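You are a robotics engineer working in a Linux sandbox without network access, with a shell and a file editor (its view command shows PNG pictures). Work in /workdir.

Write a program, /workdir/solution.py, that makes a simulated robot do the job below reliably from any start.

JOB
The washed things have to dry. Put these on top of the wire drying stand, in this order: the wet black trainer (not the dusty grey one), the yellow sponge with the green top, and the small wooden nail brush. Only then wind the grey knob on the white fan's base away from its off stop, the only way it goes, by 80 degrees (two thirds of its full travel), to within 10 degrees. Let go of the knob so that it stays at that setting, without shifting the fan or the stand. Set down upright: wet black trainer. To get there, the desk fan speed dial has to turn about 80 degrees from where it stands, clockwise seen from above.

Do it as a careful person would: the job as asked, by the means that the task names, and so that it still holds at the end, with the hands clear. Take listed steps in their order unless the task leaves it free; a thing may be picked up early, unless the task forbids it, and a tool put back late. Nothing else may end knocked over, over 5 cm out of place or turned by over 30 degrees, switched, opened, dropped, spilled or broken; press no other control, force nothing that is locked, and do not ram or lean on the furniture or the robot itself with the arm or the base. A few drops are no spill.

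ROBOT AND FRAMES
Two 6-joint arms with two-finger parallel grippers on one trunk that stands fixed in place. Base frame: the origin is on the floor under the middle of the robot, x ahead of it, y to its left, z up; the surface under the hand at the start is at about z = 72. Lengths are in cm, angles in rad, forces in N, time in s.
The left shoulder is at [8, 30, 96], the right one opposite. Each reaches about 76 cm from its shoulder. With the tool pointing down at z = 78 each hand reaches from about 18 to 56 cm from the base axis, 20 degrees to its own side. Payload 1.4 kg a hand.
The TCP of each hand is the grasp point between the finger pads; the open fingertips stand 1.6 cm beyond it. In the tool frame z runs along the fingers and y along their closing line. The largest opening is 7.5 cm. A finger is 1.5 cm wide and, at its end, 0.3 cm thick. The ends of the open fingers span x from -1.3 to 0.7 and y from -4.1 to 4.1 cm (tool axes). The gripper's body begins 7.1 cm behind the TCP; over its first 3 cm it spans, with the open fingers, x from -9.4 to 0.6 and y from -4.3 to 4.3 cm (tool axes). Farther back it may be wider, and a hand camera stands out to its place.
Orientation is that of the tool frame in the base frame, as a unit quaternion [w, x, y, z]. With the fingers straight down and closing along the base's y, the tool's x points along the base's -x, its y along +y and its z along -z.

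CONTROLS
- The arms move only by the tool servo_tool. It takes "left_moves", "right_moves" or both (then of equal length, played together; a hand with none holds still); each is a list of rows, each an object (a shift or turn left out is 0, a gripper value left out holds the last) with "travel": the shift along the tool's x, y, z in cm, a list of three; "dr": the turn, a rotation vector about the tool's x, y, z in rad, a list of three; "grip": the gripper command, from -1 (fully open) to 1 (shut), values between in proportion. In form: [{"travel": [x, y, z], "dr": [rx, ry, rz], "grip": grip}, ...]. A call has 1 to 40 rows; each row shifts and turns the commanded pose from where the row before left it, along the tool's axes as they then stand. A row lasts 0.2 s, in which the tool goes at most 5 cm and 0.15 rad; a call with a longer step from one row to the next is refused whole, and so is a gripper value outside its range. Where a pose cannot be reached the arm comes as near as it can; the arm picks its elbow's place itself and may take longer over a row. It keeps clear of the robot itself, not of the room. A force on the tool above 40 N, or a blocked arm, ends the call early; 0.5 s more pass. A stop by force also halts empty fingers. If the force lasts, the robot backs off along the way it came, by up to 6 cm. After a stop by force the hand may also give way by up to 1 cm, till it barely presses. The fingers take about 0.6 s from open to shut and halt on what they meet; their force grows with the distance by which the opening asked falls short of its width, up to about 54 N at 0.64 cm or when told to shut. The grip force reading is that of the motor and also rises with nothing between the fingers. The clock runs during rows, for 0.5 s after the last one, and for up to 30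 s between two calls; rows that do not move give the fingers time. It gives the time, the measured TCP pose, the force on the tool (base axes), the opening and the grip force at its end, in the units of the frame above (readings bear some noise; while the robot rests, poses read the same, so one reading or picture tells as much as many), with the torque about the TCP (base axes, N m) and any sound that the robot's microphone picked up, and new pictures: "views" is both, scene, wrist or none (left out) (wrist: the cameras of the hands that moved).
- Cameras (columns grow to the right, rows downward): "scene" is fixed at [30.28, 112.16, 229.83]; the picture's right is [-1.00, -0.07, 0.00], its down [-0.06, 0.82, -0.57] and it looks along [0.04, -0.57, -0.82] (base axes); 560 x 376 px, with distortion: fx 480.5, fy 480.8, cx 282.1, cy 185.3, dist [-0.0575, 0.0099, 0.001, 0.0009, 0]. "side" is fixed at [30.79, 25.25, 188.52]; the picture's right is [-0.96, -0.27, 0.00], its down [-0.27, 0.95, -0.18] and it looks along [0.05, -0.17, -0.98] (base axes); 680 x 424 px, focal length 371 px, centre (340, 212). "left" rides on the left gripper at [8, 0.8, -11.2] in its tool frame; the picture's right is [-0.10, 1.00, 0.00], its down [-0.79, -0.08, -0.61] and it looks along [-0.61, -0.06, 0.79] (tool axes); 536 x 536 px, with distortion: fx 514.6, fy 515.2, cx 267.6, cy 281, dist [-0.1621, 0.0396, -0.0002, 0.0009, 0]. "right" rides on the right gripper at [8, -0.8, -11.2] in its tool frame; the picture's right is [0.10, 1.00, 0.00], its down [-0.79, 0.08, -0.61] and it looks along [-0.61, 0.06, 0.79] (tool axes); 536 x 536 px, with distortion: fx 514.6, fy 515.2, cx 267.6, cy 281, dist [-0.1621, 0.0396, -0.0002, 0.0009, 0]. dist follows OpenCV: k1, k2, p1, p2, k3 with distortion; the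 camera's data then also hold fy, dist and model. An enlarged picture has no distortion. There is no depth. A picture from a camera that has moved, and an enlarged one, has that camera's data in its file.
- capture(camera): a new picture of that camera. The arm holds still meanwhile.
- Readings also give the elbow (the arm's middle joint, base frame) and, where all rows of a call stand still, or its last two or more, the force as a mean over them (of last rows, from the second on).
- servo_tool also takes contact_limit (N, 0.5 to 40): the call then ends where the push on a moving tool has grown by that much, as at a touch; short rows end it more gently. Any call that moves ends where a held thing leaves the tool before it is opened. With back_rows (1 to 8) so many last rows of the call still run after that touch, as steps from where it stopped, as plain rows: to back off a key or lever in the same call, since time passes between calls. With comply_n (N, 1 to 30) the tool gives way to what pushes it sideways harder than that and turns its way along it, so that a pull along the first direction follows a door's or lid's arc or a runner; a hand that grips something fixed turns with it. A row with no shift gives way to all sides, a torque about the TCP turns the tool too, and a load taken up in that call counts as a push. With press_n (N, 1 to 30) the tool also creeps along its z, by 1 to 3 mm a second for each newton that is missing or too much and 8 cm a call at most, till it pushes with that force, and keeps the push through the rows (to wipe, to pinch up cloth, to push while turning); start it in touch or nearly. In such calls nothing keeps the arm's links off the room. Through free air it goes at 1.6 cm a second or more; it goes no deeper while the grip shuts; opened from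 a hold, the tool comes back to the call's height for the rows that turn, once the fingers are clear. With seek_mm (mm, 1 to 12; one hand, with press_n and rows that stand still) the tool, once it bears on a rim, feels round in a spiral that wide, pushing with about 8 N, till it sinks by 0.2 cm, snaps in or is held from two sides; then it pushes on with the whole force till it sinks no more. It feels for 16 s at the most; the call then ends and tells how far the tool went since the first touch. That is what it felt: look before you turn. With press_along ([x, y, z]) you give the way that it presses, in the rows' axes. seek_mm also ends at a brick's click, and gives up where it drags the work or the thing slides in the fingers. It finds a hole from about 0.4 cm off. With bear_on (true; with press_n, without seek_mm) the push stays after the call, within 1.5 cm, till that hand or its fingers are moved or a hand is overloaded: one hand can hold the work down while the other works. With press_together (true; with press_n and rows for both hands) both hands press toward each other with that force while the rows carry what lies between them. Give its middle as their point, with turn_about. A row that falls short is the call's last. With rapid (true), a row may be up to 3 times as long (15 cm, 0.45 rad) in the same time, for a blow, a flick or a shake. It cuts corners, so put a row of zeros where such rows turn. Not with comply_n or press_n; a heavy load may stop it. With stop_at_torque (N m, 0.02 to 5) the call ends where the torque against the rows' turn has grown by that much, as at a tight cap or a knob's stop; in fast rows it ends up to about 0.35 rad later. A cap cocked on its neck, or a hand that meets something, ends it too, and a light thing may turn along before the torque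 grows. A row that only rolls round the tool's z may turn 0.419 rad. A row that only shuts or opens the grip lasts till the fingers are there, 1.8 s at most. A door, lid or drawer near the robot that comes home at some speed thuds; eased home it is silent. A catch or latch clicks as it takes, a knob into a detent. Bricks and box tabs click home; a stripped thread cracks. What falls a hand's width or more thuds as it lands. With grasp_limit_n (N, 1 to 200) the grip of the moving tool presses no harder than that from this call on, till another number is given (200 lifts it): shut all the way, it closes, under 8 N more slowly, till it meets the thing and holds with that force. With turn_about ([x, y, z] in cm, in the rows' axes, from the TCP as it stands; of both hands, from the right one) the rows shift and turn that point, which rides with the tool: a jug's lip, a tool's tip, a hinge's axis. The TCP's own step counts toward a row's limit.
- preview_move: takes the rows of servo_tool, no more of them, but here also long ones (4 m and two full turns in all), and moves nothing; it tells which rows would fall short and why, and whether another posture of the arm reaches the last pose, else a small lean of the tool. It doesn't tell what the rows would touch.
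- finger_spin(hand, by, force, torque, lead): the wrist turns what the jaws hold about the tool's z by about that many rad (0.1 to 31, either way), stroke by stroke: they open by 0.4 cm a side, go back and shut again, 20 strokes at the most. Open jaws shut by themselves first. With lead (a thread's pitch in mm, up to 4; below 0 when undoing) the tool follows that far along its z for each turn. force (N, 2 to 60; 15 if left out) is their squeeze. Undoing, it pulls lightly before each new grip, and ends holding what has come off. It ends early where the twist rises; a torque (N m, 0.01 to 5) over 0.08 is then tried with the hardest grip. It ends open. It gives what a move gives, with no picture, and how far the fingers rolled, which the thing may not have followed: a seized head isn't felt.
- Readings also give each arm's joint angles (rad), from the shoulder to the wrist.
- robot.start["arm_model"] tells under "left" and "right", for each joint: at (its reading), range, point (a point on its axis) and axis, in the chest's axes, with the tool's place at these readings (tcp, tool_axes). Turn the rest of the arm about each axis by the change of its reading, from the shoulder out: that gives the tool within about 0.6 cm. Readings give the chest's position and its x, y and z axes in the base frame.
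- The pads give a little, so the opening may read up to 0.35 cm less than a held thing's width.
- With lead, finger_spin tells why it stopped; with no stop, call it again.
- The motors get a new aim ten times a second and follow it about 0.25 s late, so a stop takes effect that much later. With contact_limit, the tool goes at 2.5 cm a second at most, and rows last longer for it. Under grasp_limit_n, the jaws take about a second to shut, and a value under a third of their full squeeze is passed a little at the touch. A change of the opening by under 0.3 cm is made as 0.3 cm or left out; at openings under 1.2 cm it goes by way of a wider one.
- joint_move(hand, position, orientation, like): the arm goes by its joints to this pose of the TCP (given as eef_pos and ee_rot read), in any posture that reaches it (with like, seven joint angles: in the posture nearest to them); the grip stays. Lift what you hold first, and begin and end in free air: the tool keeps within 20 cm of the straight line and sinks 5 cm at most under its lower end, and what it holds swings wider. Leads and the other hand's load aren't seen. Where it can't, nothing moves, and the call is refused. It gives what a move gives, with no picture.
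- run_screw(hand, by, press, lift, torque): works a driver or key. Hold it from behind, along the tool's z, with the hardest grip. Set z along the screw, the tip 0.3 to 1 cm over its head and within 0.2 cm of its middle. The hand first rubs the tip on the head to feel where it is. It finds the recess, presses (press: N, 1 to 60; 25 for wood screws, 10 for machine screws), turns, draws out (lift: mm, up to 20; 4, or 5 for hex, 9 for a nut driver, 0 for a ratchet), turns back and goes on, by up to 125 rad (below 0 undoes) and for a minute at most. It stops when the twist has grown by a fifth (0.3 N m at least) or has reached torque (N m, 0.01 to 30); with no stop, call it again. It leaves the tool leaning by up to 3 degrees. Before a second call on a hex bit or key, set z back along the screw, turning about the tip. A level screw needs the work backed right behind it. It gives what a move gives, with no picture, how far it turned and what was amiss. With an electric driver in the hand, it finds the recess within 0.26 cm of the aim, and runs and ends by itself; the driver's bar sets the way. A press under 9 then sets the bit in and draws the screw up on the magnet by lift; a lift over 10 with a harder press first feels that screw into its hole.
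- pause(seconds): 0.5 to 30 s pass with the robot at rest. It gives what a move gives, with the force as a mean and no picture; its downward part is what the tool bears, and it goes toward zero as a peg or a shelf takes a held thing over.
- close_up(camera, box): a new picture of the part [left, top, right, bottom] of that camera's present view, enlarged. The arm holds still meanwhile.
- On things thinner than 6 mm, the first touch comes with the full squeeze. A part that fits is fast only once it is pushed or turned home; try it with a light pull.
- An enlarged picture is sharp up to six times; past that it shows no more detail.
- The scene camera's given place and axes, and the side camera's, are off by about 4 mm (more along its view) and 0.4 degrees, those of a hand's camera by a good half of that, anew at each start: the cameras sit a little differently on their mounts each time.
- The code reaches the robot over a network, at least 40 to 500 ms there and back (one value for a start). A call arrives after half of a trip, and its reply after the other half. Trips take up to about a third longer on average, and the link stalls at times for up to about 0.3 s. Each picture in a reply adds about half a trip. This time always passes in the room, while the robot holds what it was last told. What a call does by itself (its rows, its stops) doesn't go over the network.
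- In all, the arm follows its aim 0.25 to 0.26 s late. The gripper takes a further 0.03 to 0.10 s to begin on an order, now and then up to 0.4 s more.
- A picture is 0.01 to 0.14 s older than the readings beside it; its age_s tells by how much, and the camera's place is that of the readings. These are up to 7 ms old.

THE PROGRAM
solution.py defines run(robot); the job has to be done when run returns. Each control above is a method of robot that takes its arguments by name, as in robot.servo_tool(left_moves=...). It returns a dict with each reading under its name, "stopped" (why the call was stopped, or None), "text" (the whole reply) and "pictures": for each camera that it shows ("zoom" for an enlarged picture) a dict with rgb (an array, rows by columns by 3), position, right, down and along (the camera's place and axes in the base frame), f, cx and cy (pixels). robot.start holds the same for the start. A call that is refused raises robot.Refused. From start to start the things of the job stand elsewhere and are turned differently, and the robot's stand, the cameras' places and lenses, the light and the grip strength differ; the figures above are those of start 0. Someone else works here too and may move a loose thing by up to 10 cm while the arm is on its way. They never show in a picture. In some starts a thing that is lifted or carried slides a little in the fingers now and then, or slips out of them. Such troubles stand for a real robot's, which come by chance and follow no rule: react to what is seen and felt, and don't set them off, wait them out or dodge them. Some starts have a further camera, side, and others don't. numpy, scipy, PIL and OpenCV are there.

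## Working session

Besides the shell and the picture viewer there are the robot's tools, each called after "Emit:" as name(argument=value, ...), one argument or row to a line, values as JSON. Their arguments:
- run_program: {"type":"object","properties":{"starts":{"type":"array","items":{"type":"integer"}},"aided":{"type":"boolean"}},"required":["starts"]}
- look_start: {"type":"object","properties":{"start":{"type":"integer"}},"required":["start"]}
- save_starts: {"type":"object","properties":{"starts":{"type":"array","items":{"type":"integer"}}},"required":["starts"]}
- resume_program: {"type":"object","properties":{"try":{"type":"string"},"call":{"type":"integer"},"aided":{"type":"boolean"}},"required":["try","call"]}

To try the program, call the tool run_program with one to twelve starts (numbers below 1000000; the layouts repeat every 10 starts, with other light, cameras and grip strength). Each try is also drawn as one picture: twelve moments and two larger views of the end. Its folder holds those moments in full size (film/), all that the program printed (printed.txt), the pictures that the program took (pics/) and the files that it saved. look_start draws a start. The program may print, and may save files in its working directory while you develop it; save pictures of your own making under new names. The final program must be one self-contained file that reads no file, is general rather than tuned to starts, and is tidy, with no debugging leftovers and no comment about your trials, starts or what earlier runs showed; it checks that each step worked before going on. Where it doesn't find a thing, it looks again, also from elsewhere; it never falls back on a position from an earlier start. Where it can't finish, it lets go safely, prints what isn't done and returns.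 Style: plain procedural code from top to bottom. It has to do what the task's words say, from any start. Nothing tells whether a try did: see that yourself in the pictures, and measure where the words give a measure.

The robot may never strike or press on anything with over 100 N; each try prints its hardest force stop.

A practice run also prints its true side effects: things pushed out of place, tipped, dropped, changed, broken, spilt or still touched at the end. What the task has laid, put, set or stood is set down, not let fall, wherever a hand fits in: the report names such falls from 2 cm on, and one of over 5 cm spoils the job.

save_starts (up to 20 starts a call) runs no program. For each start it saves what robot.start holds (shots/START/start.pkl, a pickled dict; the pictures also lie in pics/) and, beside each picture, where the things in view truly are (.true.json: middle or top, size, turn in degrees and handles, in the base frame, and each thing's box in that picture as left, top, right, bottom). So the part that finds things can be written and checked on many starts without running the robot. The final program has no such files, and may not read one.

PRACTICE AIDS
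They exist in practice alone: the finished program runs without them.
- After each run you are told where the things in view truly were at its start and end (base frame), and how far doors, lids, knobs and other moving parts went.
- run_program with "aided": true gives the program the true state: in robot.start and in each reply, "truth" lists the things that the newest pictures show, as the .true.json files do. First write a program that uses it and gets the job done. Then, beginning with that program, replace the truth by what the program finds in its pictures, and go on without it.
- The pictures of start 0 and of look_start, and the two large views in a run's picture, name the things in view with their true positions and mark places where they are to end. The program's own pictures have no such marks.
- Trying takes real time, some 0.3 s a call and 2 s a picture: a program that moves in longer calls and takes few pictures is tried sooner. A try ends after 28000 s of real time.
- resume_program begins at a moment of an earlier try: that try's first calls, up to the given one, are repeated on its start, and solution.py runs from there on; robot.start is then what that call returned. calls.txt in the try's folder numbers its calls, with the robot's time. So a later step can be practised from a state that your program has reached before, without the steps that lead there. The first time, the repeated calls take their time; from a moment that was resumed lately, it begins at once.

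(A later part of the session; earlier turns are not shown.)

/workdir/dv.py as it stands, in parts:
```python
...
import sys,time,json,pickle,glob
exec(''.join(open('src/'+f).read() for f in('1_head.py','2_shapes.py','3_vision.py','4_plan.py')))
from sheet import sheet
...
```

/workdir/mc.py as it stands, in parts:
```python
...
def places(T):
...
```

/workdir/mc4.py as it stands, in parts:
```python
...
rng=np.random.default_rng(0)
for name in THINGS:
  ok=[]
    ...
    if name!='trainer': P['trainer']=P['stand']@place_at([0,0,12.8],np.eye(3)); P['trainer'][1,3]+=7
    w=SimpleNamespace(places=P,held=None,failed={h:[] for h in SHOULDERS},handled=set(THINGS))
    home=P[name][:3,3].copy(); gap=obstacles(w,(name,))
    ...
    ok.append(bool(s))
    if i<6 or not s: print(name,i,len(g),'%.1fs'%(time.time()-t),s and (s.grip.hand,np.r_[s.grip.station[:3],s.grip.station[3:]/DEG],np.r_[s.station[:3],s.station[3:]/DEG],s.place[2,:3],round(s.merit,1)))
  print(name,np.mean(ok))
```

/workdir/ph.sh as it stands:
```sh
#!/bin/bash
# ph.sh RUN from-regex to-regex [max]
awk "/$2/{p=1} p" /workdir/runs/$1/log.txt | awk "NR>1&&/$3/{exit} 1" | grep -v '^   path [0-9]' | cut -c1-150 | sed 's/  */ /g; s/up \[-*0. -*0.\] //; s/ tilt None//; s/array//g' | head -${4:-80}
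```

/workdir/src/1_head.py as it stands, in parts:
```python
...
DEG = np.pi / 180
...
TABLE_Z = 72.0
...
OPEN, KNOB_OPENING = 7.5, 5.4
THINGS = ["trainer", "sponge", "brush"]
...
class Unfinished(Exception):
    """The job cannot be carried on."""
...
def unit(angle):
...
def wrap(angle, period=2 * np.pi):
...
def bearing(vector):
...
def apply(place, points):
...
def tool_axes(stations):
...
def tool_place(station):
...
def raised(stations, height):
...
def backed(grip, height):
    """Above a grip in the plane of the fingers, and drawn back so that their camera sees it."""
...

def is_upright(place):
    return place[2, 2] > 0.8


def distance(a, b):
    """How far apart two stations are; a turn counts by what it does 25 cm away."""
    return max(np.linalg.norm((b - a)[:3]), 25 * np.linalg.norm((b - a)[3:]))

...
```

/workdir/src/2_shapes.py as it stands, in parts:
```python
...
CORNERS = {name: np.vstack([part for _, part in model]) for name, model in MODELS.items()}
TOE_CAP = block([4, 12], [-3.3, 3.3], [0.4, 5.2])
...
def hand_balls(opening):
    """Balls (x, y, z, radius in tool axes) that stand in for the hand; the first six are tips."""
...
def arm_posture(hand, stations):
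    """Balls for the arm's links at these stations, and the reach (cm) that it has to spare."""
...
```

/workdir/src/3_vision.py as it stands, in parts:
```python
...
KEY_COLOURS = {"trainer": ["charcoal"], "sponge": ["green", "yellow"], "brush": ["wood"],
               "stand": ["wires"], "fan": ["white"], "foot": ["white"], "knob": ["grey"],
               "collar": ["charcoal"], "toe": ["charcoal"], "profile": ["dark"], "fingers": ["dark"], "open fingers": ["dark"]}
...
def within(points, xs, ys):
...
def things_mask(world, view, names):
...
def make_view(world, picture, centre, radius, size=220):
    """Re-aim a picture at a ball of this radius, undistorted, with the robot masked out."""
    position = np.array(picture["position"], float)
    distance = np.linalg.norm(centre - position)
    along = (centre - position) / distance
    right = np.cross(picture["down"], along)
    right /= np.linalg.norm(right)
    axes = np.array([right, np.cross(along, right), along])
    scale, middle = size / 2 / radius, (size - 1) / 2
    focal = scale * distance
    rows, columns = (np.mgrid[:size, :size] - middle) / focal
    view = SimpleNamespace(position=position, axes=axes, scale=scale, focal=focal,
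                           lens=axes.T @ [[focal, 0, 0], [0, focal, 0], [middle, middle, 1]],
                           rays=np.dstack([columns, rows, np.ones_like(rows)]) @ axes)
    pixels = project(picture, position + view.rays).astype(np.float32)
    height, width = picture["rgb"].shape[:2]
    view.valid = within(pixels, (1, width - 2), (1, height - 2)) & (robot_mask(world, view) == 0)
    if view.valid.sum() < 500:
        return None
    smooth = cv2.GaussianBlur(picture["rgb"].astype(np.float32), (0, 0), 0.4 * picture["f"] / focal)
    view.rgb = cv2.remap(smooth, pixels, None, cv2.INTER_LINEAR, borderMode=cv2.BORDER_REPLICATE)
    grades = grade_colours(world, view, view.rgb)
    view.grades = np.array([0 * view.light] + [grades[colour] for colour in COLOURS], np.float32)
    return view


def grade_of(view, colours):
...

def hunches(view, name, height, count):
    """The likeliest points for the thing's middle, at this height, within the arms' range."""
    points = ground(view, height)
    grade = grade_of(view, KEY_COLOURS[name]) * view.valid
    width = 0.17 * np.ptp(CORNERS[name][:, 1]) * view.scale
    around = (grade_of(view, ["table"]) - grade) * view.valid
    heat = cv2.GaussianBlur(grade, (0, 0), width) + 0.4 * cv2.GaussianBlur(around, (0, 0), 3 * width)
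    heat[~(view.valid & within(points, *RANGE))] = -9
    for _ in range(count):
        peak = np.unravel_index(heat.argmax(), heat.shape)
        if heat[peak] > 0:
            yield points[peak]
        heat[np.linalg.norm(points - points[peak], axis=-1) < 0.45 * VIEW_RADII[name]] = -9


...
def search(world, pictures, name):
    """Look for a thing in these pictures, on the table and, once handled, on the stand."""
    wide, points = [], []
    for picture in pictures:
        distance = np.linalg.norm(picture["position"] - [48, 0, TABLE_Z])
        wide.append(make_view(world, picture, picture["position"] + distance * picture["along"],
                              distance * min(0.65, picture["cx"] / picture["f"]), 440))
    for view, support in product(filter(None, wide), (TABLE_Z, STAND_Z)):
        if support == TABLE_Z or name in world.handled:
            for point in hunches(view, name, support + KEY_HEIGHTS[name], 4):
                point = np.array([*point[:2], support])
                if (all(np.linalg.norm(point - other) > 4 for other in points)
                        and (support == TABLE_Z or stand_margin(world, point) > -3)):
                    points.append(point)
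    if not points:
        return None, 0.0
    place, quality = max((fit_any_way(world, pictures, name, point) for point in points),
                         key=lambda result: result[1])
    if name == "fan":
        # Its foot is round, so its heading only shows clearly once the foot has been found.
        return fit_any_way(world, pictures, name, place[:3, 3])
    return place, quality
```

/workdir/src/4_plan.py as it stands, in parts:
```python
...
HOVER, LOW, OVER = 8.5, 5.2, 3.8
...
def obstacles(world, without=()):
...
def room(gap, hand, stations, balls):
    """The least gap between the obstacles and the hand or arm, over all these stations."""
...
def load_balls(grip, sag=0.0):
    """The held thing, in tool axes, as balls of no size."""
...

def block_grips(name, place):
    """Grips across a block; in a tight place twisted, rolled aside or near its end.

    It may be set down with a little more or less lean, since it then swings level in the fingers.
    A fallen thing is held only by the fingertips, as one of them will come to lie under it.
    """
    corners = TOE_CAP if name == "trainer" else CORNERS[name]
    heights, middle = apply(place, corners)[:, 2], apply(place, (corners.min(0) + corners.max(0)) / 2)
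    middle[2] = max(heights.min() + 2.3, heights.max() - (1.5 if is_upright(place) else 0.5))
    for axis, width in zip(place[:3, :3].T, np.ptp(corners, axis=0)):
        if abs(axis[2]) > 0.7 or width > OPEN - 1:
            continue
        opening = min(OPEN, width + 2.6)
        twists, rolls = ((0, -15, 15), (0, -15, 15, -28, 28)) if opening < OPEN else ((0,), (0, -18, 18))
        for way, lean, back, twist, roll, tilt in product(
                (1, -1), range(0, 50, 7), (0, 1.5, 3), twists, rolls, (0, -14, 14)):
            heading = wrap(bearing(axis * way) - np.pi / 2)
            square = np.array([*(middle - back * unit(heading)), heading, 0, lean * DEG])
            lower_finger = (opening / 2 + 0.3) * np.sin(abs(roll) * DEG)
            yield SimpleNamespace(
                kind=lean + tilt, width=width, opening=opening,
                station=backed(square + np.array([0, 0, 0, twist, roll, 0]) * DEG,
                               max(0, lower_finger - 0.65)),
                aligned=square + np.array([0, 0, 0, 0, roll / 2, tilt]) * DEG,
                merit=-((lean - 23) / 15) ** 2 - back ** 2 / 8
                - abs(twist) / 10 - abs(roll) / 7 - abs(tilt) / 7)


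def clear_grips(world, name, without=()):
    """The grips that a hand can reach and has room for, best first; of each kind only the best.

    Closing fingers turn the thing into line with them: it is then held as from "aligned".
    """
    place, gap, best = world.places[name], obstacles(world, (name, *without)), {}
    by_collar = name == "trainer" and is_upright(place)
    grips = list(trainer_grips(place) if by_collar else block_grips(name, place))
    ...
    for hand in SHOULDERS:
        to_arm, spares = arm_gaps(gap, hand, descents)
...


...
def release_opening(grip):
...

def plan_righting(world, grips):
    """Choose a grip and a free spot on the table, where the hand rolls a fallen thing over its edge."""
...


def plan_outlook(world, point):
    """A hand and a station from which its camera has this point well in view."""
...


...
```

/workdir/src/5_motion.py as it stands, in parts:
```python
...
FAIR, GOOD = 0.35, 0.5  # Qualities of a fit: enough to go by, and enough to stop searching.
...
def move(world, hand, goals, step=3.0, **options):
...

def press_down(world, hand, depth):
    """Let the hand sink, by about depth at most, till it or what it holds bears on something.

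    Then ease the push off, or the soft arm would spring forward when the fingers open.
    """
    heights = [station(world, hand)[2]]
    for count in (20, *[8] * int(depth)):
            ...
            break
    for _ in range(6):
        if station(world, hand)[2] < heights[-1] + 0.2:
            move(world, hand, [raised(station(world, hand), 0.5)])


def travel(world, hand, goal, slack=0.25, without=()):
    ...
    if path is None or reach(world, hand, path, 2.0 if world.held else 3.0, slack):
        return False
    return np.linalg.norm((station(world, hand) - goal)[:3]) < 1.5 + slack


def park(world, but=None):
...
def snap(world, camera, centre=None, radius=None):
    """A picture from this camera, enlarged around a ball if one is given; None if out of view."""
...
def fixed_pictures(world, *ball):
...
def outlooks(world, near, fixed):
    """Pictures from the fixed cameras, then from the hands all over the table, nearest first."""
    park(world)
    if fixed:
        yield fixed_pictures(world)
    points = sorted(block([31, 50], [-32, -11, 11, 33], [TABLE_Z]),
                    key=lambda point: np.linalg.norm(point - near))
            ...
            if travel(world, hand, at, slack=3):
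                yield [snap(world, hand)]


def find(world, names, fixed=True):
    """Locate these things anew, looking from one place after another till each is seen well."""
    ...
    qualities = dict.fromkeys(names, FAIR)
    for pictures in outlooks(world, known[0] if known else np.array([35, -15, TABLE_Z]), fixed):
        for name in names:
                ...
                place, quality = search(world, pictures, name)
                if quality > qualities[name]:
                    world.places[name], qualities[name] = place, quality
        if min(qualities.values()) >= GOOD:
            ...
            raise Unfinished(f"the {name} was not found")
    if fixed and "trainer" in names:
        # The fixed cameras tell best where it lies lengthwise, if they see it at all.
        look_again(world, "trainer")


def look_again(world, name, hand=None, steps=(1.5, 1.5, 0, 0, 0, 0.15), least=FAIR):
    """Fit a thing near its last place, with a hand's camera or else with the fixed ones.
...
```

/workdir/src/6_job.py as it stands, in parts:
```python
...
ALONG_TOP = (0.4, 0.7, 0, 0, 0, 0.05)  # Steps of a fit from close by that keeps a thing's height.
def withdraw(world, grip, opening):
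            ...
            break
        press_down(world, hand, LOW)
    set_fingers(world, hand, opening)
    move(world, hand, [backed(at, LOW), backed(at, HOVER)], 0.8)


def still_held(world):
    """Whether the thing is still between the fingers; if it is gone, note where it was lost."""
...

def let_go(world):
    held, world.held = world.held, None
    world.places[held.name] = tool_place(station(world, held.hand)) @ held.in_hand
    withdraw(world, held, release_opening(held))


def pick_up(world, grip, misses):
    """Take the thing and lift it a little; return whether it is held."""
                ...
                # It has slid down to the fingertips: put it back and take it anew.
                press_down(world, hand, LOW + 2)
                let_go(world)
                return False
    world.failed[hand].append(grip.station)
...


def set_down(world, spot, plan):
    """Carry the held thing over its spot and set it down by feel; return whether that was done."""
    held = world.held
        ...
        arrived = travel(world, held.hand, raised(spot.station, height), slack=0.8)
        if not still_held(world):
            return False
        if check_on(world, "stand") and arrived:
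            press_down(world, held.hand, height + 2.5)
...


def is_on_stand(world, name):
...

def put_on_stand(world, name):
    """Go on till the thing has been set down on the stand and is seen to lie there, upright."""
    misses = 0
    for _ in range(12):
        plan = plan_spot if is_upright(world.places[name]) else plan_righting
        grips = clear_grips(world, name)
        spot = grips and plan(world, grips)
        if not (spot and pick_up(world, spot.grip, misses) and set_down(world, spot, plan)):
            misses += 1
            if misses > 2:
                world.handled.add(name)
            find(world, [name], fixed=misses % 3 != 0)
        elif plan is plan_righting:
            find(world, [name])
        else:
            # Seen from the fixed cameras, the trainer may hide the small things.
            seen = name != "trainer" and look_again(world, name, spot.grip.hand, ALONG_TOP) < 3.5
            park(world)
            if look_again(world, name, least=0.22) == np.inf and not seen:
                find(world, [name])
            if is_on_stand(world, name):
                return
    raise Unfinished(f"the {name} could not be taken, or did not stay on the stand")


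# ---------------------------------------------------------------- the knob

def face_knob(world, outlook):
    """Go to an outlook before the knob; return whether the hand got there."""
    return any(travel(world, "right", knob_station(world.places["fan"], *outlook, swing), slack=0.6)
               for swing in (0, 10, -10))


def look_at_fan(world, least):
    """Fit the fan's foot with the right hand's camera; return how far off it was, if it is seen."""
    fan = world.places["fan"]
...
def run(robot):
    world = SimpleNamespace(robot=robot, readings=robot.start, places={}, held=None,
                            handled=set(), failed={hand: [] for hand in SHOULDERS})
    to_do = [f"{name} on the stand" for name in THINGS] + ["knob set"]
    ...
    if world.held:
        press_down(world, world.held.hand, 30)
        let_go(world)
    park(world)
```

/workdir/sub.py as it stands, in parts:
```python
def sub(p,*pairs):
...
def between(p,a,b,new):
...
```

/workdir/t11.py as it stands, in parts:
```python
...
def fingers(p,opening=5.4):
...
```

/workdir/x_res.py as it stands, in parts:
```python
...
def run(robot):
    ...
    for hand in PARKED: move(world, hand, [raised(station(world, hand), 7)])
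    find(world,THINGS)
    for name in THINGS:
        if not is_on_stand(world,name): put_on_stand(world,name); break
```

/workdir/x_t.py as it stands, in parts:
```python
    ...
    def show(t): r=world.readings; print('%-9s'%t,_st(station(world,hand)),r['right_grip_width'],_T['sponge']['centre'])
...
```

View /workdir/v/a.png

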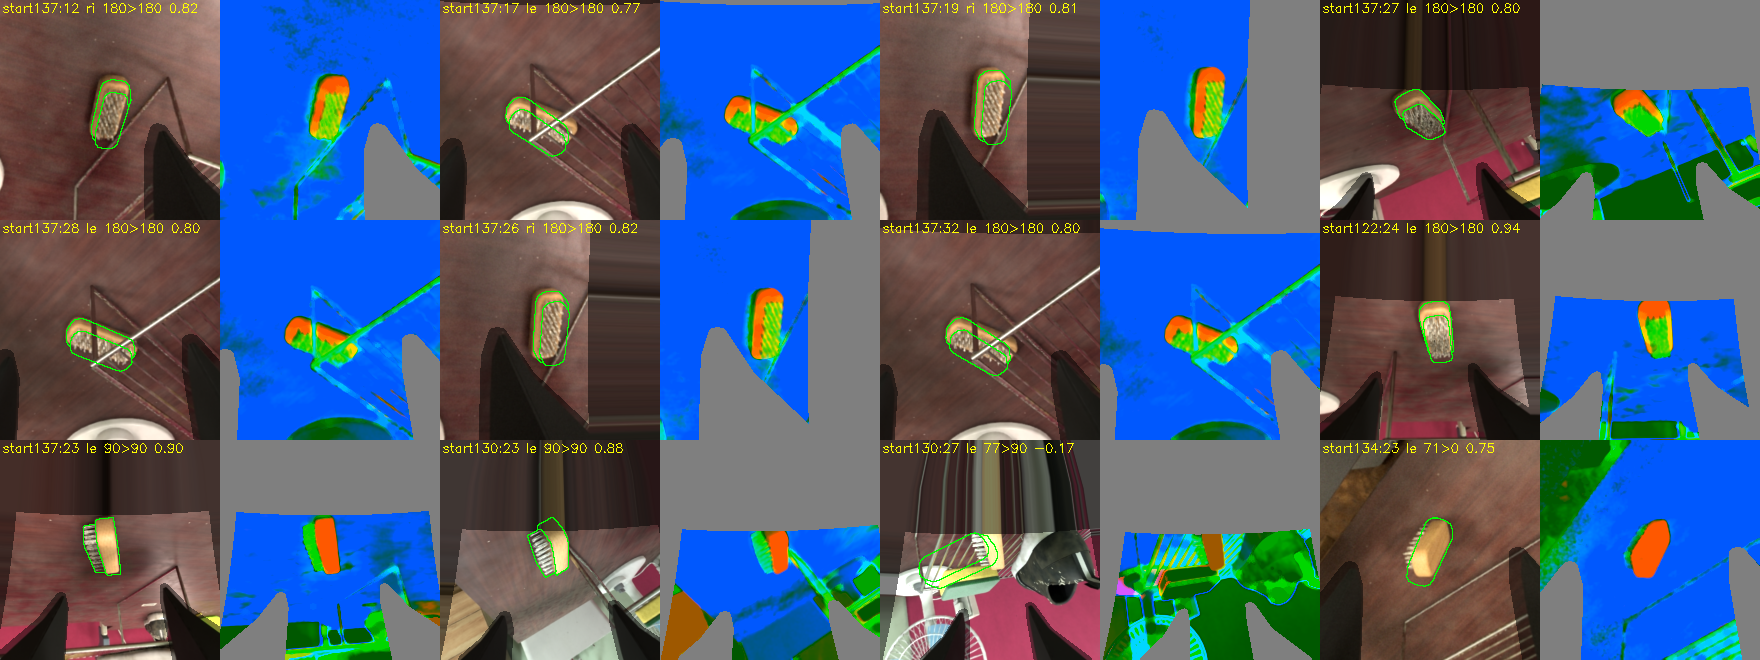

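```bash
cd /workdir && python3 - <<'EOF'
from sub import *
sub('1_head.py',('''def is_upright(place):
    return place[2, 2] > 0.8
''','''def is_upright(place):
    return place[2, 2] > 0.8


def is_upside_down(place):
    return place[2, 2] < -0.8
'''))
sub('3_vision.py',('''def hunches(view, name, height, count):''','''def hunches(world, view, name, height, count):'''),
('''    grade = grade_of(view, KEY_COLOURS[name]) * view.valid
''','''    taken = things_mask(world, view, world.handled - {name})
    grade = grade_of(view, KEY_COLOURS[name]) * (view.valid & ~taken)
'''),('hunches(view, name, support','hunches(world, view, name, support'))
between('4_plan.py','def block_grips(','def clear_grips(','''def block_grips(name, place):
    """Grips across a block; in a tight place twisted, rolled aside or near its end.

    It may be set down with a little more or less lean, since it then swings level in the fingers.
    What lies on its side is held by the fingertips, and what is upside down by its near end.
    """
    corners = TOE_CAP if name == "trainer" else CORNERS[name]
    heights, middle = apply(place, corners)[:, 2], apply(place, (corners.min(0) + corners.max(0)) / 2)
    middle[2] = max(heights.min() + 2.3, heights.max() - (1.5 if abs(place[2, 2]) > 0.8 else 0.5))
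    best_lean, backs = (56, [2.6]) if is_upside_down(place) else (23, [0, 1.5, 3])
    for axis, width in zip(place[:3, :3].T, np.ptp(corners, axis=0)):
        if abs(axis[2]) > 0.7 or width > OPEN - 1:
            continue
        opening = min(OPEN, width + 2.6)
        twists, rolls = ((0, -15, 15), (0, -15, 15, -28, 28)) if opening < OPEN else ((0,), (0, -18, 18))
        for way, lean, back, twist, roll, tilt in product(
                (1, -1), range(0, 50, 7), backs, twists, rolls, (0, -14, 14) if is_upright(place) else [0]):
            heading = wrap(bearing(axis * way) - np.pi / 2)
            square = np.array([*(middle - back * unit(heading)), heading, 0, lean * DEG])
            lower_finger = (opening / 2 + 0.3) * np.sin(abs(roll) * DEG)
            yield SimpleNamespace(
                kind=lean + tilt, width=width, opening=opening,
                station=backed(square + np.array([0, 0, 0, twist, roll, 0]) * DEG,
                               max(0, lower_finger - 0.65)),
                aligned=square + np.array([0, 0, 0, 0, roll / 2, tilt]) * DEG,
                merit=-((lean - best_lean) / 15) ** 2 - back ** 2 / 8
                - abs(twist) / 10 - abs(roll) / 7 - abs(tilt) / 7)


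''')
between('4_plan.py','def plan_righting(','def plan_outlook(','''def vault(start):
    """Stations that swing the hand over the lower end of what it holds, till that lies flat again."""
    radius, way = start[..., 2] - TABLE_Z - 0.4, unit(start[..., 3])
    return [np.stack([start[..., 0] + radius * np.sin(angle) * way[..., 0],
                      start[..., 1] + radius * np.sin(angle) * way[..., 1],
                      TABLE_Z + 2.2 + (radius - 2.2) * np.cos(angle),
                      start[..., 3], start[..., 4], start[..., 5] * np.cos(angle)], -1)
            for angle in np.array([20, 45, 70, 90]) * DEG]


def plan_righting(world, grips):
    """Choose a grip and a free spot on the table to right a fallen thing.

    From its side it is rolled over an edge; from upside down it is stood on end for a vault.
    """
    found, gap = [], obstacles(world, [grips[0].name])
    for grip in grips:
        place, roll = tool_place(grip.aligned) @ grip.in_hand, 85 if grip.name == "trainer" else 72
        turns = [(0, -88)] if is_upside_down(place) else [(roll, 0), (-roll, 0)]
        spots = np.array([[x, y, 0, heading * DEG, roll * DEG, grip.aligned[5] + pitch * DEG]
                          for x, y, heading, (roll, pitch) in
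                          product(range(34, 60, 5), range(-35, 50, 5), range(-120, 121, 20), turns)])
        axes = tool_axes(spots)
        points = spots[:, None, :3] + load_balls(grip)[:, :3] @ axes.transpose(0, 2, 1)
        spots[:, 2] = TABLE_Z - points[..., 2].min(1)
        onward = vault(spots) if is_upside_down(place) else [
            spots - np.pad(9 * axes[..., 2], [(0, 0), (0, 3)])]
        ways = np.array([spots, raised(spots, 8), *onward])
        spare = np.min([arm_posture(grip.hand, way)[1] for way in ways], 0)
        rises = axes[:, 2] @ grip.in_hand[:3, 2] > place[2, 2] + 0.3
        apart = np.linalg.norm((spots - grip.station)[:, :2], axis=1)
        balls = np.vstack([hand_balls(release_opening(grip)), load_balls(grip)])
        for i in np.flatnonzero((spare > 0.7) & rises & within(points, (32, 64), (-38, 52)).all(1)):
            found.append((grip.merit + min(spare[i], 3) - apart[i] / 20, grip, ways[:, i], balls))
    found.sort(key=lambda entry: -entry[0])
    for needed, (merit, grip, way, balls) in product((9, 5, 2), found):
        if room(gap, grip.hand, way, balls) > needed:
            return SimpleNamespace(grip=grip, station=way[0], merit=merit)
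    return None


''')
sub('5_motion.py',('''def press_down(world, hand, depth):
    """Let the hand sink, by about depth at most, till it or what it holds bears on something.

    Then ease the push off, or the soft arm would spring forward when the fingers open.
    """
''','''def press_down(world, hand, depth):
    """Let the hand sink, by about depth at most, till it or what it holds bears on something."""
'''),('''    for _ in range(6):
        if station(world, hand)[2] < heights[-1] + 0.2:
''','''

def ease_off(world, hand):
    """Take the push back, or the soft arm would spring forward when the fingers open."""
    height = station(world, hand)[2]
    for _ in range(6):
        if station(world, hand)[2] < height + 0.2:
'''),('''    park(world)
    if fixed:
        yield fixed_pictures(world)
''','''    park(world)
    if fixed:
        yield None, fixed_pictures(world)
'''),("yield [snap(world, hand)]","yield hand, [snap(world, hand)]"),
("for pictures in outlooks(","for hand, pictures in outlooks("),
('''                if quality > qualities[name]:
''','''                if name == "brush" and name in world.handled and not hand:
                    quality = min(quality, GOOD - 0.1)  # From afar its bristles don't show.
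                if quality > qualities[name]:
'''),('''    if fixed and "trainer" in names:
        # The fixed cameras tell best where it lies lengthwise, if they see it at all.
        look_again(world, "trainer")
''','''        if fixed and (name == "trainer" or name in world.handled):
            # The fixed cameras tell best where it lies, if they see it at all.
            look_again(world, name)
'''))
sub('6_job.py',('''        press_down(world, hand, LOW)
    set_fingers''','''        press_down(world, hand, LOW)
        ease_off(world, hand)
    set_fingers'''),('''                press_down(world, hand, LOW + 2)
''','''                press_down(world, hand, LOW + 2)
                ease_off(world, hand)
'''),('''    """Carry the held thing over its spot and set it down by feel; return whether that was done."""''','''    """Carry the held thing over its spot and lower it by feel; return the spot, unless it is lost."""'''),
('''        if not still_held(world):
            return False
        if check_on''','''        if not still_held(world):
            return None
        if check_on'''),('''                return False
            if -2.5 <''','''                return None
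            if -2.5 <'''),('''                let_go(world)
                world.places[held.name] = spot.place
                return True
''','''                return spot
'''),('''        press_down(world, world.held.hand, 30)
''','''        press_down(world, world.held.hand, 30)
        ease_off(world, world.held.hand)
'''))
between('6_job.py','def put_on_stand(','# -----','''def put_on_stand(world, name):
    """Go on till the thing has been set down on the stand and is seen to lie there, upright."""
    misses = 0
    for _ in range(12):
        place, grips = world.places[name], clear_grips(world, name)
        plan = plan_spot if is_upright(place) else plan_righting
        spot = grips and plan(world, grips)
        spot = spot and pick_up(world, spot.grip, misses) and set_down(world, spot, plan)
        if not spot:
            misses += 1
            if misses > 2:
                world.handled.add(name)
            find(world, [name], fixed=misses % 3 != 0)
            continue
        hand = spot.grip.hand
        if plan is plan_righting:
            if is_upside_down(place):
                move(world, hand, vault(station(world, hand)), 0.7, contact_limit=25)
            let_go(world)
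            find(world, [name])
            continue
        ease_off(world, hand)
        let_go(world)
        world.places[name] = spot.place
        # Seen from the fixed cameras, the trainer may hide the small things.
        seen = name != "trainer" and look_again(world, name, hand, ALONG_TOP) < 3.5
        park(world)
        if look_again(world, name, least=0.22) == np.inf and not seen:
            find(world, [name])
        if is_on_stand(world, name):
            return
    raise Unfinished(f"the {name} could not be taken, or did not stay on the stand")


''')
s=open('mc4.py').read().replace("s.place[2,:3],","round(P[name][2,2]),"); open('mc4.py','w').write(s)
s=open('x_res.py').read().replace("handled=set(THINGS)","handled=set()").replace("    find(world,THINGS)\n","    for n in THINGS: world.handled.add(n); find(world,[n])\n"); open('x_res.py','w').write(s)
EOF
grep -n "world.handled - {name}" src/3_vision.py; export OMP_NUM_THREADS=1 OPENBLAS_NUM_THREADS=1; timeout 500 python3 -u mc4.py | sed -u 's/array//g; s/np.float64//'
```

```text
263:    taken = things_mask(world, view, world.handled - {name})
trainer 0 14 1.3s None
trainer 1 14 0.9s ('left', ([  36.7,   20.7,   79.6, -135.2,    0. ,    7. ]), ([ 54. ,  45. ,  76.2,  60. , -85. ,   7. ]), 0, (3.0))
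trainer 2 10 0.8s None
trainer 3 8 0.4s ('left', ([ 55.8,  22.4,  79.6, -68.3,   0. ,  35. ]), ([ 54. ,  35. ,  76.2,  20. , -85. ,  35. ]), 0, (4.8))
trainer 4 14 1.2s None
trainer 5 9 0.7s None
trainer 6 8 0.8s None
trainer 7 8 0.7s None
trainer 9 8 0.7s None
trainer 10 8 0.7s None
trainer 13 8 0.5s None
trainer 18 12 1.2s None
trainer 0.5
sponge 0 16 1.9s ('left', ([  40. ,  -23.4,   78.3, -109.7,   28. ,   28. ]), ([ 54.,  35.,  74.,  20., -72.,  28.]), 0, (0.0))
sponge 1 16 2.1s ('right', ([ 34.4,  -8.7,  77.5, -10. ,   0. ,  21. ]), ([ 44. , -25. ,  75.2, -20. ,  72. ,  21. ]), 0, (5.7))
sponge 2 7 0.2s ('right', ([ 53.5, -21. ,  74.3,  -1.2,   0. ,  49. ]), ([  44. ,  -30. ,   79.2, -120. ,    0. ,  -39. ]), -1, (5.8))
sponge 3 14 0.4s ('right', ([ 37.4, -24.3,  74.3,  75.9,   0. ,  49. ]), ([  39. ,  -30. ,   79.2, -100. ,    0. ,  -39. ]), -1, (6.1))
sponge 4 12 1.5s ('left', ([ 36.4, -15.1,  77.5,  14.9,   0. ,  35. ]), ([ 54. ,  30. ,  75.2,  20. , -72. ,  35. ]), 0, (-4.5))
sponge 5 9 0.3s ('right', ([ 40.3, -14.5,  74.9, -53.4,  18. ,  42. ]), ([  39. ,  -30. ,   79.2, -100. ,    0. ,  -46. ]), -1, (-7.5))
sponge 1.0
brush 0 16 0.8s ('left', ([ 29.7,  11.6,  74.3, -53.3,   0. ,  42. ]), ([ 34. ,  25. ,  79.4, 100. ,   0. , -46. ]), -1, (3.7))
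brush 1 16 2.2s ('left', ([ 37.4,  11. ,  75.1, -26.7,   0. ,  42. ]), ([ 59. ,  40. ,  74.4, -80. ,  72. ,  42. ]), 0, (4.1))
brush 2 16 0.9s ('right', ([38.4, -0.7, 74.3, 34.2,  0. , 49. ]), ([  39. ,  -20. ,   79.4, -100. ,    0. ,  -39. ]), -1, (5.5))
brush 3 16 0.8s ('left', ([ 29.9,   3.9,  74.3, -61. ,   0. ,  42. ]), ([ 34. ,  30. ,  79.4, 100. ,   0. , -46. ]), -1, (4.5))
brush 4 16 1.7s ('left', ([  32.3,    3.9,   75.3, -102.1,   15. ,   28. ]), ([ 54. ,  30. ,  74.1,  20. , -72. ,  28. ]), 0, (3.0))
brush 5 16 1.3s ('left', ([ 34. ,   8.9,  75.3, -79.9,  15. ,  28. ]), ([ 59. ,  35. ,  74.1,  20. , -72. ,  28. ]), 0, (2.2))
brush 1.0
```

```bash
cd /workdir && python3 - <<'EOF'
from sub import *
sub('4_plan.py',('''        place, roll = tool_place(grip.aligned) @ grip.in_hand, 85 if grip.name == "trainer" else 72
        turns = [(0, -88)] if is_upside_down(place) else [(roll, 0), (-roll, 0)]
''','''        place = tool_place(grip.aligned) @ grip.in_hand
        rolls = (70, -70, 77, -77, 84, -84) if grip.name == "trainer" else (72, -72)
        turns = [(0, -88)] if is_upside_down(place) else list(product(rolls, [0]))
'''),('''        rises = axes[:, 2] @ grip.in_hand[:3, 2] > place[2, 2] + 0.3
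        apart = np.linalg.norm((spots - grip.station)[:, :2], axis=1)
''','''        rises = axes[:, 2] @ grip.in_hand[:3, 2] - place[2, 2]
        merits = (grip.merit + np.minimum(spare, 3) + 30 * rises
                  - np.linalg.norm((spots - grip.station)[:, :2], axis=1) / 20)
'''),('''(spare > 0.7) & rises & within(points, (32, 64), (-38, 52)).all(1)):
            found.append((grip.merit + min(spare[i], 3) - apart[i] / 20, grip, ways[:, i], balls))''','''(spare > 0.7) & (rises > 0.3) & within(points, (31, 66), (-38, 55)).all(1)):
            found.append((merits[i], grip, ways[:, i], balls))'''),("30 * rises\n","30 * rises * (grip.name == \"trainer\")\n"))
s=open('mc4.py').read().replace("for name in THINGS:","for name in sys.argv[1:]:"); open('mc4.py','w').write(s)
EOF
export OMP_NUM_THREADS=1 OPENBLAS_NUM_THREADS=1; timeout 500 python3 -u mc4.py trainer | sed -u 's/array//g; s/np.float64//'; ./build.sh dev x_res.py
```

```text
trainer 0 14 3.0s ('left', ([39.1, 26.5, 79.6,  6. ,  0. , 21. ]), ([  54. ,   45. ,   76.3, -100. ,   84. ,   21. ]), 0, (38.2))
trainer 1 14 2.5s ('left', ([  36.7,   20.7,   79.6, -120.2,    0. ,   14. ]), ([ 49. ,  40. ,  77.8,  20. , -70. ,  14. ]), 0, (35.1))
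trainer 2 10 1.3s ('left', ([44.8, 29.4, 79.7, -1.1,  0. , 21. ]), ([ 44. ,  45. ,  77.9,  20. , -70. ,  21. ]), 0, (36.2))
trainer 3 8 0.8s ('left', ([ 55.8,  22.4,  79.6, -68.3,   0. ,  35. ]), ([ 59. ,  35. ,  76.3,  20. , -84. ,  35. ]), 0, (40.2))
trainer 4 14 1.8s ('left', ([ 40.6,  22.5,  79.7, -51.2,   0. ,  49. ]), ([ 59. ,  35. ,  77.1, -80. ,  77. ,  49. ]), 0, (35.9))
trainer 5 9 2.5s ('left', ([ 44.8,  24. ,  80.6,  32.7, -28. ,   0. ]), ([  59. ,   45. ,   74.5, -120. ,   84. ,    0. ]), 0, (33.3))
trainer 1.0
1482 solution.py
```

Emit:
resume_program(
  try="043_start137",
  call=83,
  aided=true,
)

```text
start 137: the program ran to its end; ended at 502 s after 146 calls; force stops 0; side effects: none; picture: runs/047_start137/film.png
truly, at the start (base frame, cm): wet trainer middle [43.2, 36.4, 77.5], turned 170.0 degrees; wire drying stand top [58.0, 5.5, 84.8], turned 83.0 degrees; sponge middle [44.2, -23.5, 73.6]; nail brush middle [36.4, 16.0, 73.7], turned 152.0 degrees; desk fan speed dial middle [66.3, -28.2, 76.7], turned to 0.0 degrees (shut 0.0, open 120.0); desk fan vanes middle [68.5, -30.0, 98.5], turned to -0.6 degrees (shut 0.0, open 180.0); wire drying stand middle [58.0, 5.5, 78.4], turned 83.0 degrees; desk fan middle [71.7, -32.6, 91.9], turned -129.0 degrees
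truly, at the end (base frame, cm): wet trainer middle [56.1, 15.6, 90.3], turned 160.0 degrees; wire drying stand top [58.0, 5.5, 84.8], turned 83.0 degrees; sponge middle [61.6, -1.4, 86.4]; nail brush middle [51.1, 5.4, 86.5], turned -24.0 degrees; desk fan speed dial middle [66.3, -28.2, 76.7], turned to 0.0 degrees (shut 0.0, open 120.0)
truly, parts that move: desk fan speed dial turns from 0 (shut) to 120 (open) degrees: 0 at the start, 0 to 0 on the way, 0 at the end; desk fan vanes turns from 0 (shut) to 180 (open) degrees: -0.6 at the start, -0.6 to -0.6 on the way, -0.6 at the end
```

Emit:
resume_program(
  try="043_start139",
  call=67,
  aided=true,
)

```text
start 139: the program ran to its end; ended at 791 s after 254 calls; force stops 0; side effects: none; picture: runs/048_start139/film.png
truly, at the start (base frame, cm): wet trainer middle [46.7, 40.6, 77.5], turned -136.0 degrees; wire drying stand top [51.6, 4.8, 84.8], turned 89.0 degrees; sponge middle [28.9, -14.9, 73.6]; nail brush middle [29.2, 14.9, 73.7], turned 52.0 degrees; desk fan speed dial middle [61.3, -28.2, 76.7], turned to 0.0 degrees (shut 0.0, open 120.0); desk fan vanes middle [63.5, -30.0, 98.5], turned to -0.6 degrees (shut 0.0, open 180.0); desk fan middle [66.7, -32.6, 91.9], turned -129.0 degrees; wire drying stand middle [51.6, 4.8, 78.4], turned 89.0 degrees
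truly, at the end (base frame, cm): wet trainer middle [53.0, 13.2, 90.3], turned -160.0 degrees; wire drying stand top [52.3, 5.2, 84.8], turned 90.0 degrees; sponge middle [45.7, -3.3, 86.4]; nail brush middle [29.2, 14.9, 73.7], turned 52.0 degrees; desk fan speed dial middle [61.3, -28.2, 76.7], turned to 0.0 degrees (shut 0.0, open 120.0); desk fan vanes middle [63.5, -30.0, 98.5], turned to -0.6 degrees (shut 0.0, open 180.0)
truly, parts that move: desk fan speed dial turns from 0 (shut) to 120 (open) degrees: 0 at the start, 0 to 0 on the way, 0 at the end; desk fan vanes turns from 0 (shut) to 180 (open) degrees: -0.6 at the start, -0.6 to -0.6 on the way, -0.6 at the end
```

Emit:
resume_program(
  try="043_start135",
  call=23,
  aided=true,
)

```text
start 135: the program ran to its end; ended at 265 s after 84 calls; force stops 0; side effects: none; picture: runs/049_start135/film.png
truly, at the start (base frame, cm): wet trainer middle [51.5, 33.1, 77.5], turned -178.0 degrees; wire drying stand top [53.1, 4.3, 84.8], turned -80.0 degrees; sponge middle [38.5, -26.2, 73.6]; nail brush middle [29.2, 6.0, 73.7], turned 65.0 degrees; desk fan speed dial middle [61.3, -28.2, 76.7], turned to 0.0 degrees (shut 0.0, open 120.0); desk fan vanes middle [63.5, -30.0, 98.5], turned to -0.6 degrees (shut 0.0, open 180.0); desk fan middle [66.7, -32.6, 91.9], turned -129.0 degrees; wire drying stand middle [53.1, 4.3, 78.4], turned -80.0 degrees
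truly, at the end (base frame, cm): wet trainer middle [50.9, 9.2, 90.3], turned 169.0 degrees; wire drying stand top [53.1, 4.3, 84.8], turned -80.0 degrees; sponge middle [38.5, -26.2, 73.6]; nail brush middle [29.2, 6.0, 73.7], turned 65.0 degrees; desk fan speed dial middle [61.3, -28.2, 76.7], turned to 0.0 degrees (shut 0.0, open 120.0); desk fan vanes middle [63.5, -30.0, 98.5], turned to -0.6 degrees (shut 0.0, open 180.0)
truly, parts that move: desk fan speed dial turns from 0 (shut) to 120 (open) degrees: 0 at the start, 0 to 0 on the way, 0 at the end; desk fan vanes turns from 0 (shut) to 180 (open) degrees: -0.6 at the start, -0.6 to -0.6 on the way, -0.6 at the end
```

Emit:
resume_program(
  try="041_start122",
  call=87,
  aided=true,
)

```text
start 122: the program ran to its end; ended at 463 s after 108 calls; force stops 0; side effects: none; picture: runs/050_start122/film.png
truly, at the start (base frame, cm): wet trainer middle [42.0, 41.7, 77.5], turned -95.0 degrees; wire drying stand top [60.4, 4.9, 84.8], turned -96.0 degrees; sponge middle [46.3, -22.0, 73.6]; nail brush middle [35.2, 1.8, 73.7], turned 12.0 degrees; desk fan speed dial middle [66.3, -28.2, 76.7], turned to 0.0 degrees (shut 0.0, open 120.0); desk fan vanes middle [68.5, -30.0, 98.5], turned to -0.6 degrees (shut 0.0, open 180.0); desk fan middle [71.7, -32.6, 91.9], turned -129.0 degrees; wire drying stand middle [60.4, 4.9, 78.4], turned -96.0 degrees
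truly, at the end (base frame, cm): wet trainer middle [60.6, 10.9, 90.3], turned -42.0 degrees; wire drying stand top [60.4, 4.9, 84.8], turned -96.0 degrees; sponge middle [66.1, -6.2, 86.4]; nail brush middle [52.6, -3.9, 86.5], turned 33.0 degrees; desk fan speed dial middle [66.3, -28.2, 76.7], turned to 0.0 degrees (shut 0.0, open 120.0)
truly, parts that move: desk fan speed dial turns from 0 (shut) to 120 (open) degrees: 0 at the start, 0 to 0 on the way, 0 at the end; desk fan vanes turns from 0 (shut) to 180 (open) degrees: -0.6 at the start, -0.6 to -0.6 on the way, -0.6 at the end
```

```bash
cd /workdir && cp -r src src_v34 && for r in 047_start137 048_start139; do echo "---- $r"; ./ph.sh $r 'RIGHTING' 'zzz' 400 | grep -E "plan|search|grip 1.00|STOP|NONE|truth wire" | cut -c1-130 | head -50; done; ./ph.sh 050_start122 'PRESS' 'search' 30
```

```text
---- 047_start137
== plan brush RIGHTING ('left', '37.0 4.4 75.1 22.5 0.0 42.0', '1.6', '->', '59.0 40.0 74.4 -80.0 72.0 42.0', '2.5')
 264.4 l n1 grip 1.00 37.4 3.7 74.8 23.0 0.2 41.7 w 3.39 F [-1 1 1] 
 search brush #21 q 0.92 (([66.7, 38.3, 72. ]), ([0., 0., 1.])) err [-0.3 0.4 0. 0.8] tilt 180
 search brush #22 q 0.81 (([71.4, 38.5, 75.3]), ([ 0., 0., -1.])) err [4.4 0.6 3.3 2.2] tilt 180
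== plan brush RIGHTING ('left', '66.3 40.9 75.1 -70.4 28.0 49.0', '-2.1', '->', '59.0 35.0 79.4 120.0 0.0 -39.0', '0.5')
 336.4 l n1 grip 1.00 67.4 40.3 75.9 -75.8 28.5 49.7 w 3.86 F [5 2 1] 
 338.5 l n6 64.7 39.8 77.7 -75.8 25.5 48.5 w 2.77 F [-1 0 0] STOP stopped in row 6 (left hand): the held thing left the tool; the 
 342.2 l n20 PRESS 65.6 40.0 77.0 -75.8 27.9 49.1 w 2.22 F [12 6 -2] STOP stopped in row 16 (left hand): the held thing left the t
 search brush #27 q 0.93 (([68. , 37.9, 72. ]), ([0., 0., 1.])) err [-0.3 0.5 0. -0.6] tilt 180
 search brush #28 q 0.80 (([72.4, 37.9, 75.3]), ([ 0., 0., -1.])) err [ 4.1 0.5 3.3 -0.2] tilt 180
== plan brush RIGHTING ('left', '67.5 40.5 74.5 -59.0 15.0 49.0', '-1.1', '->', '59.0 35.0 79.4 120.0 0.0 -39.0', '1.4')
 394.9 l n1 grip 1.00 67.8 40.7 75.2 -61.6 15.1 49.0 w 3.71 F [2 1 0] 
 search brush #35 q 0.80 (([57.4, 37.5, 72. ]), ([0., 0., 1.])) err [-0.1 0.3 0. 0.1] tilt 0
 search brush #36 q 0.92 (([59.3, 37.8, 72. ]), ([0., 0., 1.])) err [1.8 0.6 0. 0.7] tilt 0
== plan brush ('left', '57.3 37.7 74.3 -60.7 0.0 28.0', '4.4', '->', '51.9 4.7 87.1 -25.2 0.0 28.0', '14.9')
 470.6 l n1 grip 1.00 58.1 36.8 74.1 -61.1 -0.3 28.0 w 3.59 F [-4 0 1] 
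---- 048_start139
== plan sponge RIGHTING ('right', '29.2 -12.1 74.9 -24.5 -18.0 28.0', '-9.3', '->', '39.0 -30.0 79.2 -100.0 0.0 -60.0', '-7.3')
 336.4 r n1 grip 1.00 30.2 -10.5 81.5 -22.3 -19.5 27.7 w 0.0 F [ 1 2 -1] 
 search sponge #24 q 0.69 (([ 31.4, -13.4, 75.2]), ([ 0., 0., -1.])) err [-0.1 -0.3 3.2 0.6]
== plan sponge RIGHTING ('right', '29.1 -12.3 74.3 -23.0 0.0 14.0', '-10.9', '->', '39.0 -30.0 79.2 -100.0 0.0 -74.0', '-8.9')
 truth wire drying stand [52.3, 5.2, 78.4] 90.0 0 
 371.1 r n5 30.5 -11.7 76.8 -23.2 2.0 16.4 w 7.51 F [0 0 1] STOP stopped in row 5 (right hand): the force on the tool changed by a
 379.8 r n1 grip 1.00 30.2 -12.0 80.9 -23.2 1.4 15.8 w 0.0 F [ 0 1 -2] 
 search sponge #31 q 0.71 (([ 31.9, -13.2, 75.2]), ([ 0., 0., -1.])) err [-0.1 -0.3 3.2 -1. ]
== plan sponge RIGHTING ('right', '29.6 -12.1 74.3 -23.9 0.0 21.0', '-9.3', '->', '39.0 -30.0 79.2 -100.0 0.0 -67.0', '-7.3')
 425.3 r n1 grip 1.00 29.5 -12.3 81.9 -23.5 -0.8 20.5 w 0.0 F [ 3 2 -2] 
 search sponge #38 q 0.85 (([ 33.1, -12.7, 75.2]), ([ 0., 0., -1.])) err [1.1 0.2 3.2 0.7]
== plan sponge RIGHTING ('right', '30.8 -11.5 74.9 -23.6 -18.0 35.0', '-8.7', '->', '39.0 -30.0 79.2 -100.0 0.0 -53.0', '-6.7')
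 483.4 r n1 grip 1.00 29.5 -7.4 86.0 -22.3 -18.9 34.7 w 0.0 F [ 1 1 -2] 
 search sponge #47 q 0.71 (([ 31.9, -13.2, 75.2]), ([ 0., 0., -1.])) err [-0.1 -0.3 3.2 0.2]
== plan sponge RIGHTING ('left', '29.7 -11.9 74.9 -23.9 -18.0 28.0', '-8.8', '->', '39.0 35.0 79.2 100.0 0.0 -60.0', '-8.2')
 536.5 l n1 grip 1.00 30.1 -12.3 76.0 -21.8 -18.3 28.9 w 4.05 F [-2 3 2] 
 567.5 l n1 grip 1.00 39.2 34.9 77.6 100.6 1.0 -61.6 w 3.26 F [-3 -1 6] 
 571.4 l n40 38.3 38.0 75.0 100.2 0.5 -46.0 w 0.0 F [ 2 -1 0] STOP stopped in row 11 (left hand): the held thing left the tool; th
 580.6 l n1 grip 1.00 38.3 37.8 79.2 100.2 0.9 -46.4 w 0.0 F [ 2 2 -2] 
 search sponge #59 q 0.48 (([38.9, 34.5, 75. ]), ([-0.4, -0.9, 0. ])) err [-1.7 1.5 -0.1 84.9]
 search sponge #60 q 0.80 (([41.8, 36. , 75. ]), ([-0.2, -1. , 0. ])) err [ 1.2 3. -0.1 -83.8]
== plan sponge RIGHTING ('left', '38.7 33.0 77.5 -20.6 0.0 21.0', '4.5', '->', '59.0 40.0 75.2 40.0 -72.0 21.0', '6.4')
 629.2 l n1 grip 1.00 40.5 33.0 79.3 -27.1 0.5 21.3 w 2.75 F [0 0 1] 
 655.0 l n1 grip 1.00 56.5 43.2 74.1 40.2 -72.6 20.3 w 1.84 F [ 0 -2 2] 
 674.1 l n1 grip 1.00 53.3 46.2 75.8 44.1 -71.8 17.2 w 0.61 F [ 1 1 -3] 
 694.3 l n1 grip 1.00 50.6 49.2 75.3 43.8 -71.8 17.4 w 0.0 F [ 1 1 -3] 
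 search sponge #68 q 0.75 (([57. , 41.4, 72. ]), ([0., 0., 1.])) err [ 0.1 -0.1 0. -2.4]
== plan sponge ('left', '56.7 41.3 74.3 -38.8 0.0 21.0', '4.5', '->', '45.5 -2.6 87.1 -68.9 0.0 21.0', '15.5')
 745.3 l n1 grip 1.00 56.4 41.6 74.5 -33.7 -0.1 20.7 w 5.27 F [8 2 0] 
 780.2 l n1 grip 1.00 45.5 -2.6 91.5 -69.0 -0.6 20.7 w 0.0 F [-3 1 -1] 
 366.6 r n20 PRESS 34.3 -19.5 78.1 -99.9 1.1 -46.5 w 3.58 F [-2 0 3] 
 truth nail brush [34.2, -17.6, 76.9] -127.0 97 
 369.1 r n8 PRESS 34.3 -19.1 77.4 -99.9 0.9 -49.5 w 3.54 F [-2 -1 5] 
 truth nail brush [34.2, -17.4, 76.9] -116.0 100 
 371.5 r n8 PRESS 34.3 -19.0 77.4 -100.0 0.8 -50.8 w 3.54 F [-2 0 6] 
 truth nail brush [33.8, -20.1, 76.5] 78.0 63 
 373.9 r n34 33.8 -21.8 75.3 -99.9 0.4 -39.9 w 2.75 F [-2 1 0] STOP stopped in row 7 (right hand): the held thing left the tool; the commanded 
 truth nail brush [33.4, -22.8, 73.7] 80.0 0 
 375.2 r n1 grip -0.36 33.8 -21.8 75.4 -99.9 0.3 -39.9 w 5.06 F [-1 0 0] 
 377.2 r n6 33.7 -21.8 79.4 -100.0 -0.2 -39.8 w 5.06 F [ 1 1 -4] 
 378.3 r n1 grip -0.36 33.7 -21.8 79.4 -99.8 -0.2 -39.9 w 5.06 F [ 2 0 -2] 
 380.9 r n9 32.7 -25.9 84.0 -100.1 0.2 -40.5 w 5.06 F [-1 0 -2] 
 385.9 r n17 21.4 -33.2 100.2 -10.2 -1.0 16.2 w 5.06 F [2 2 2] 
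```

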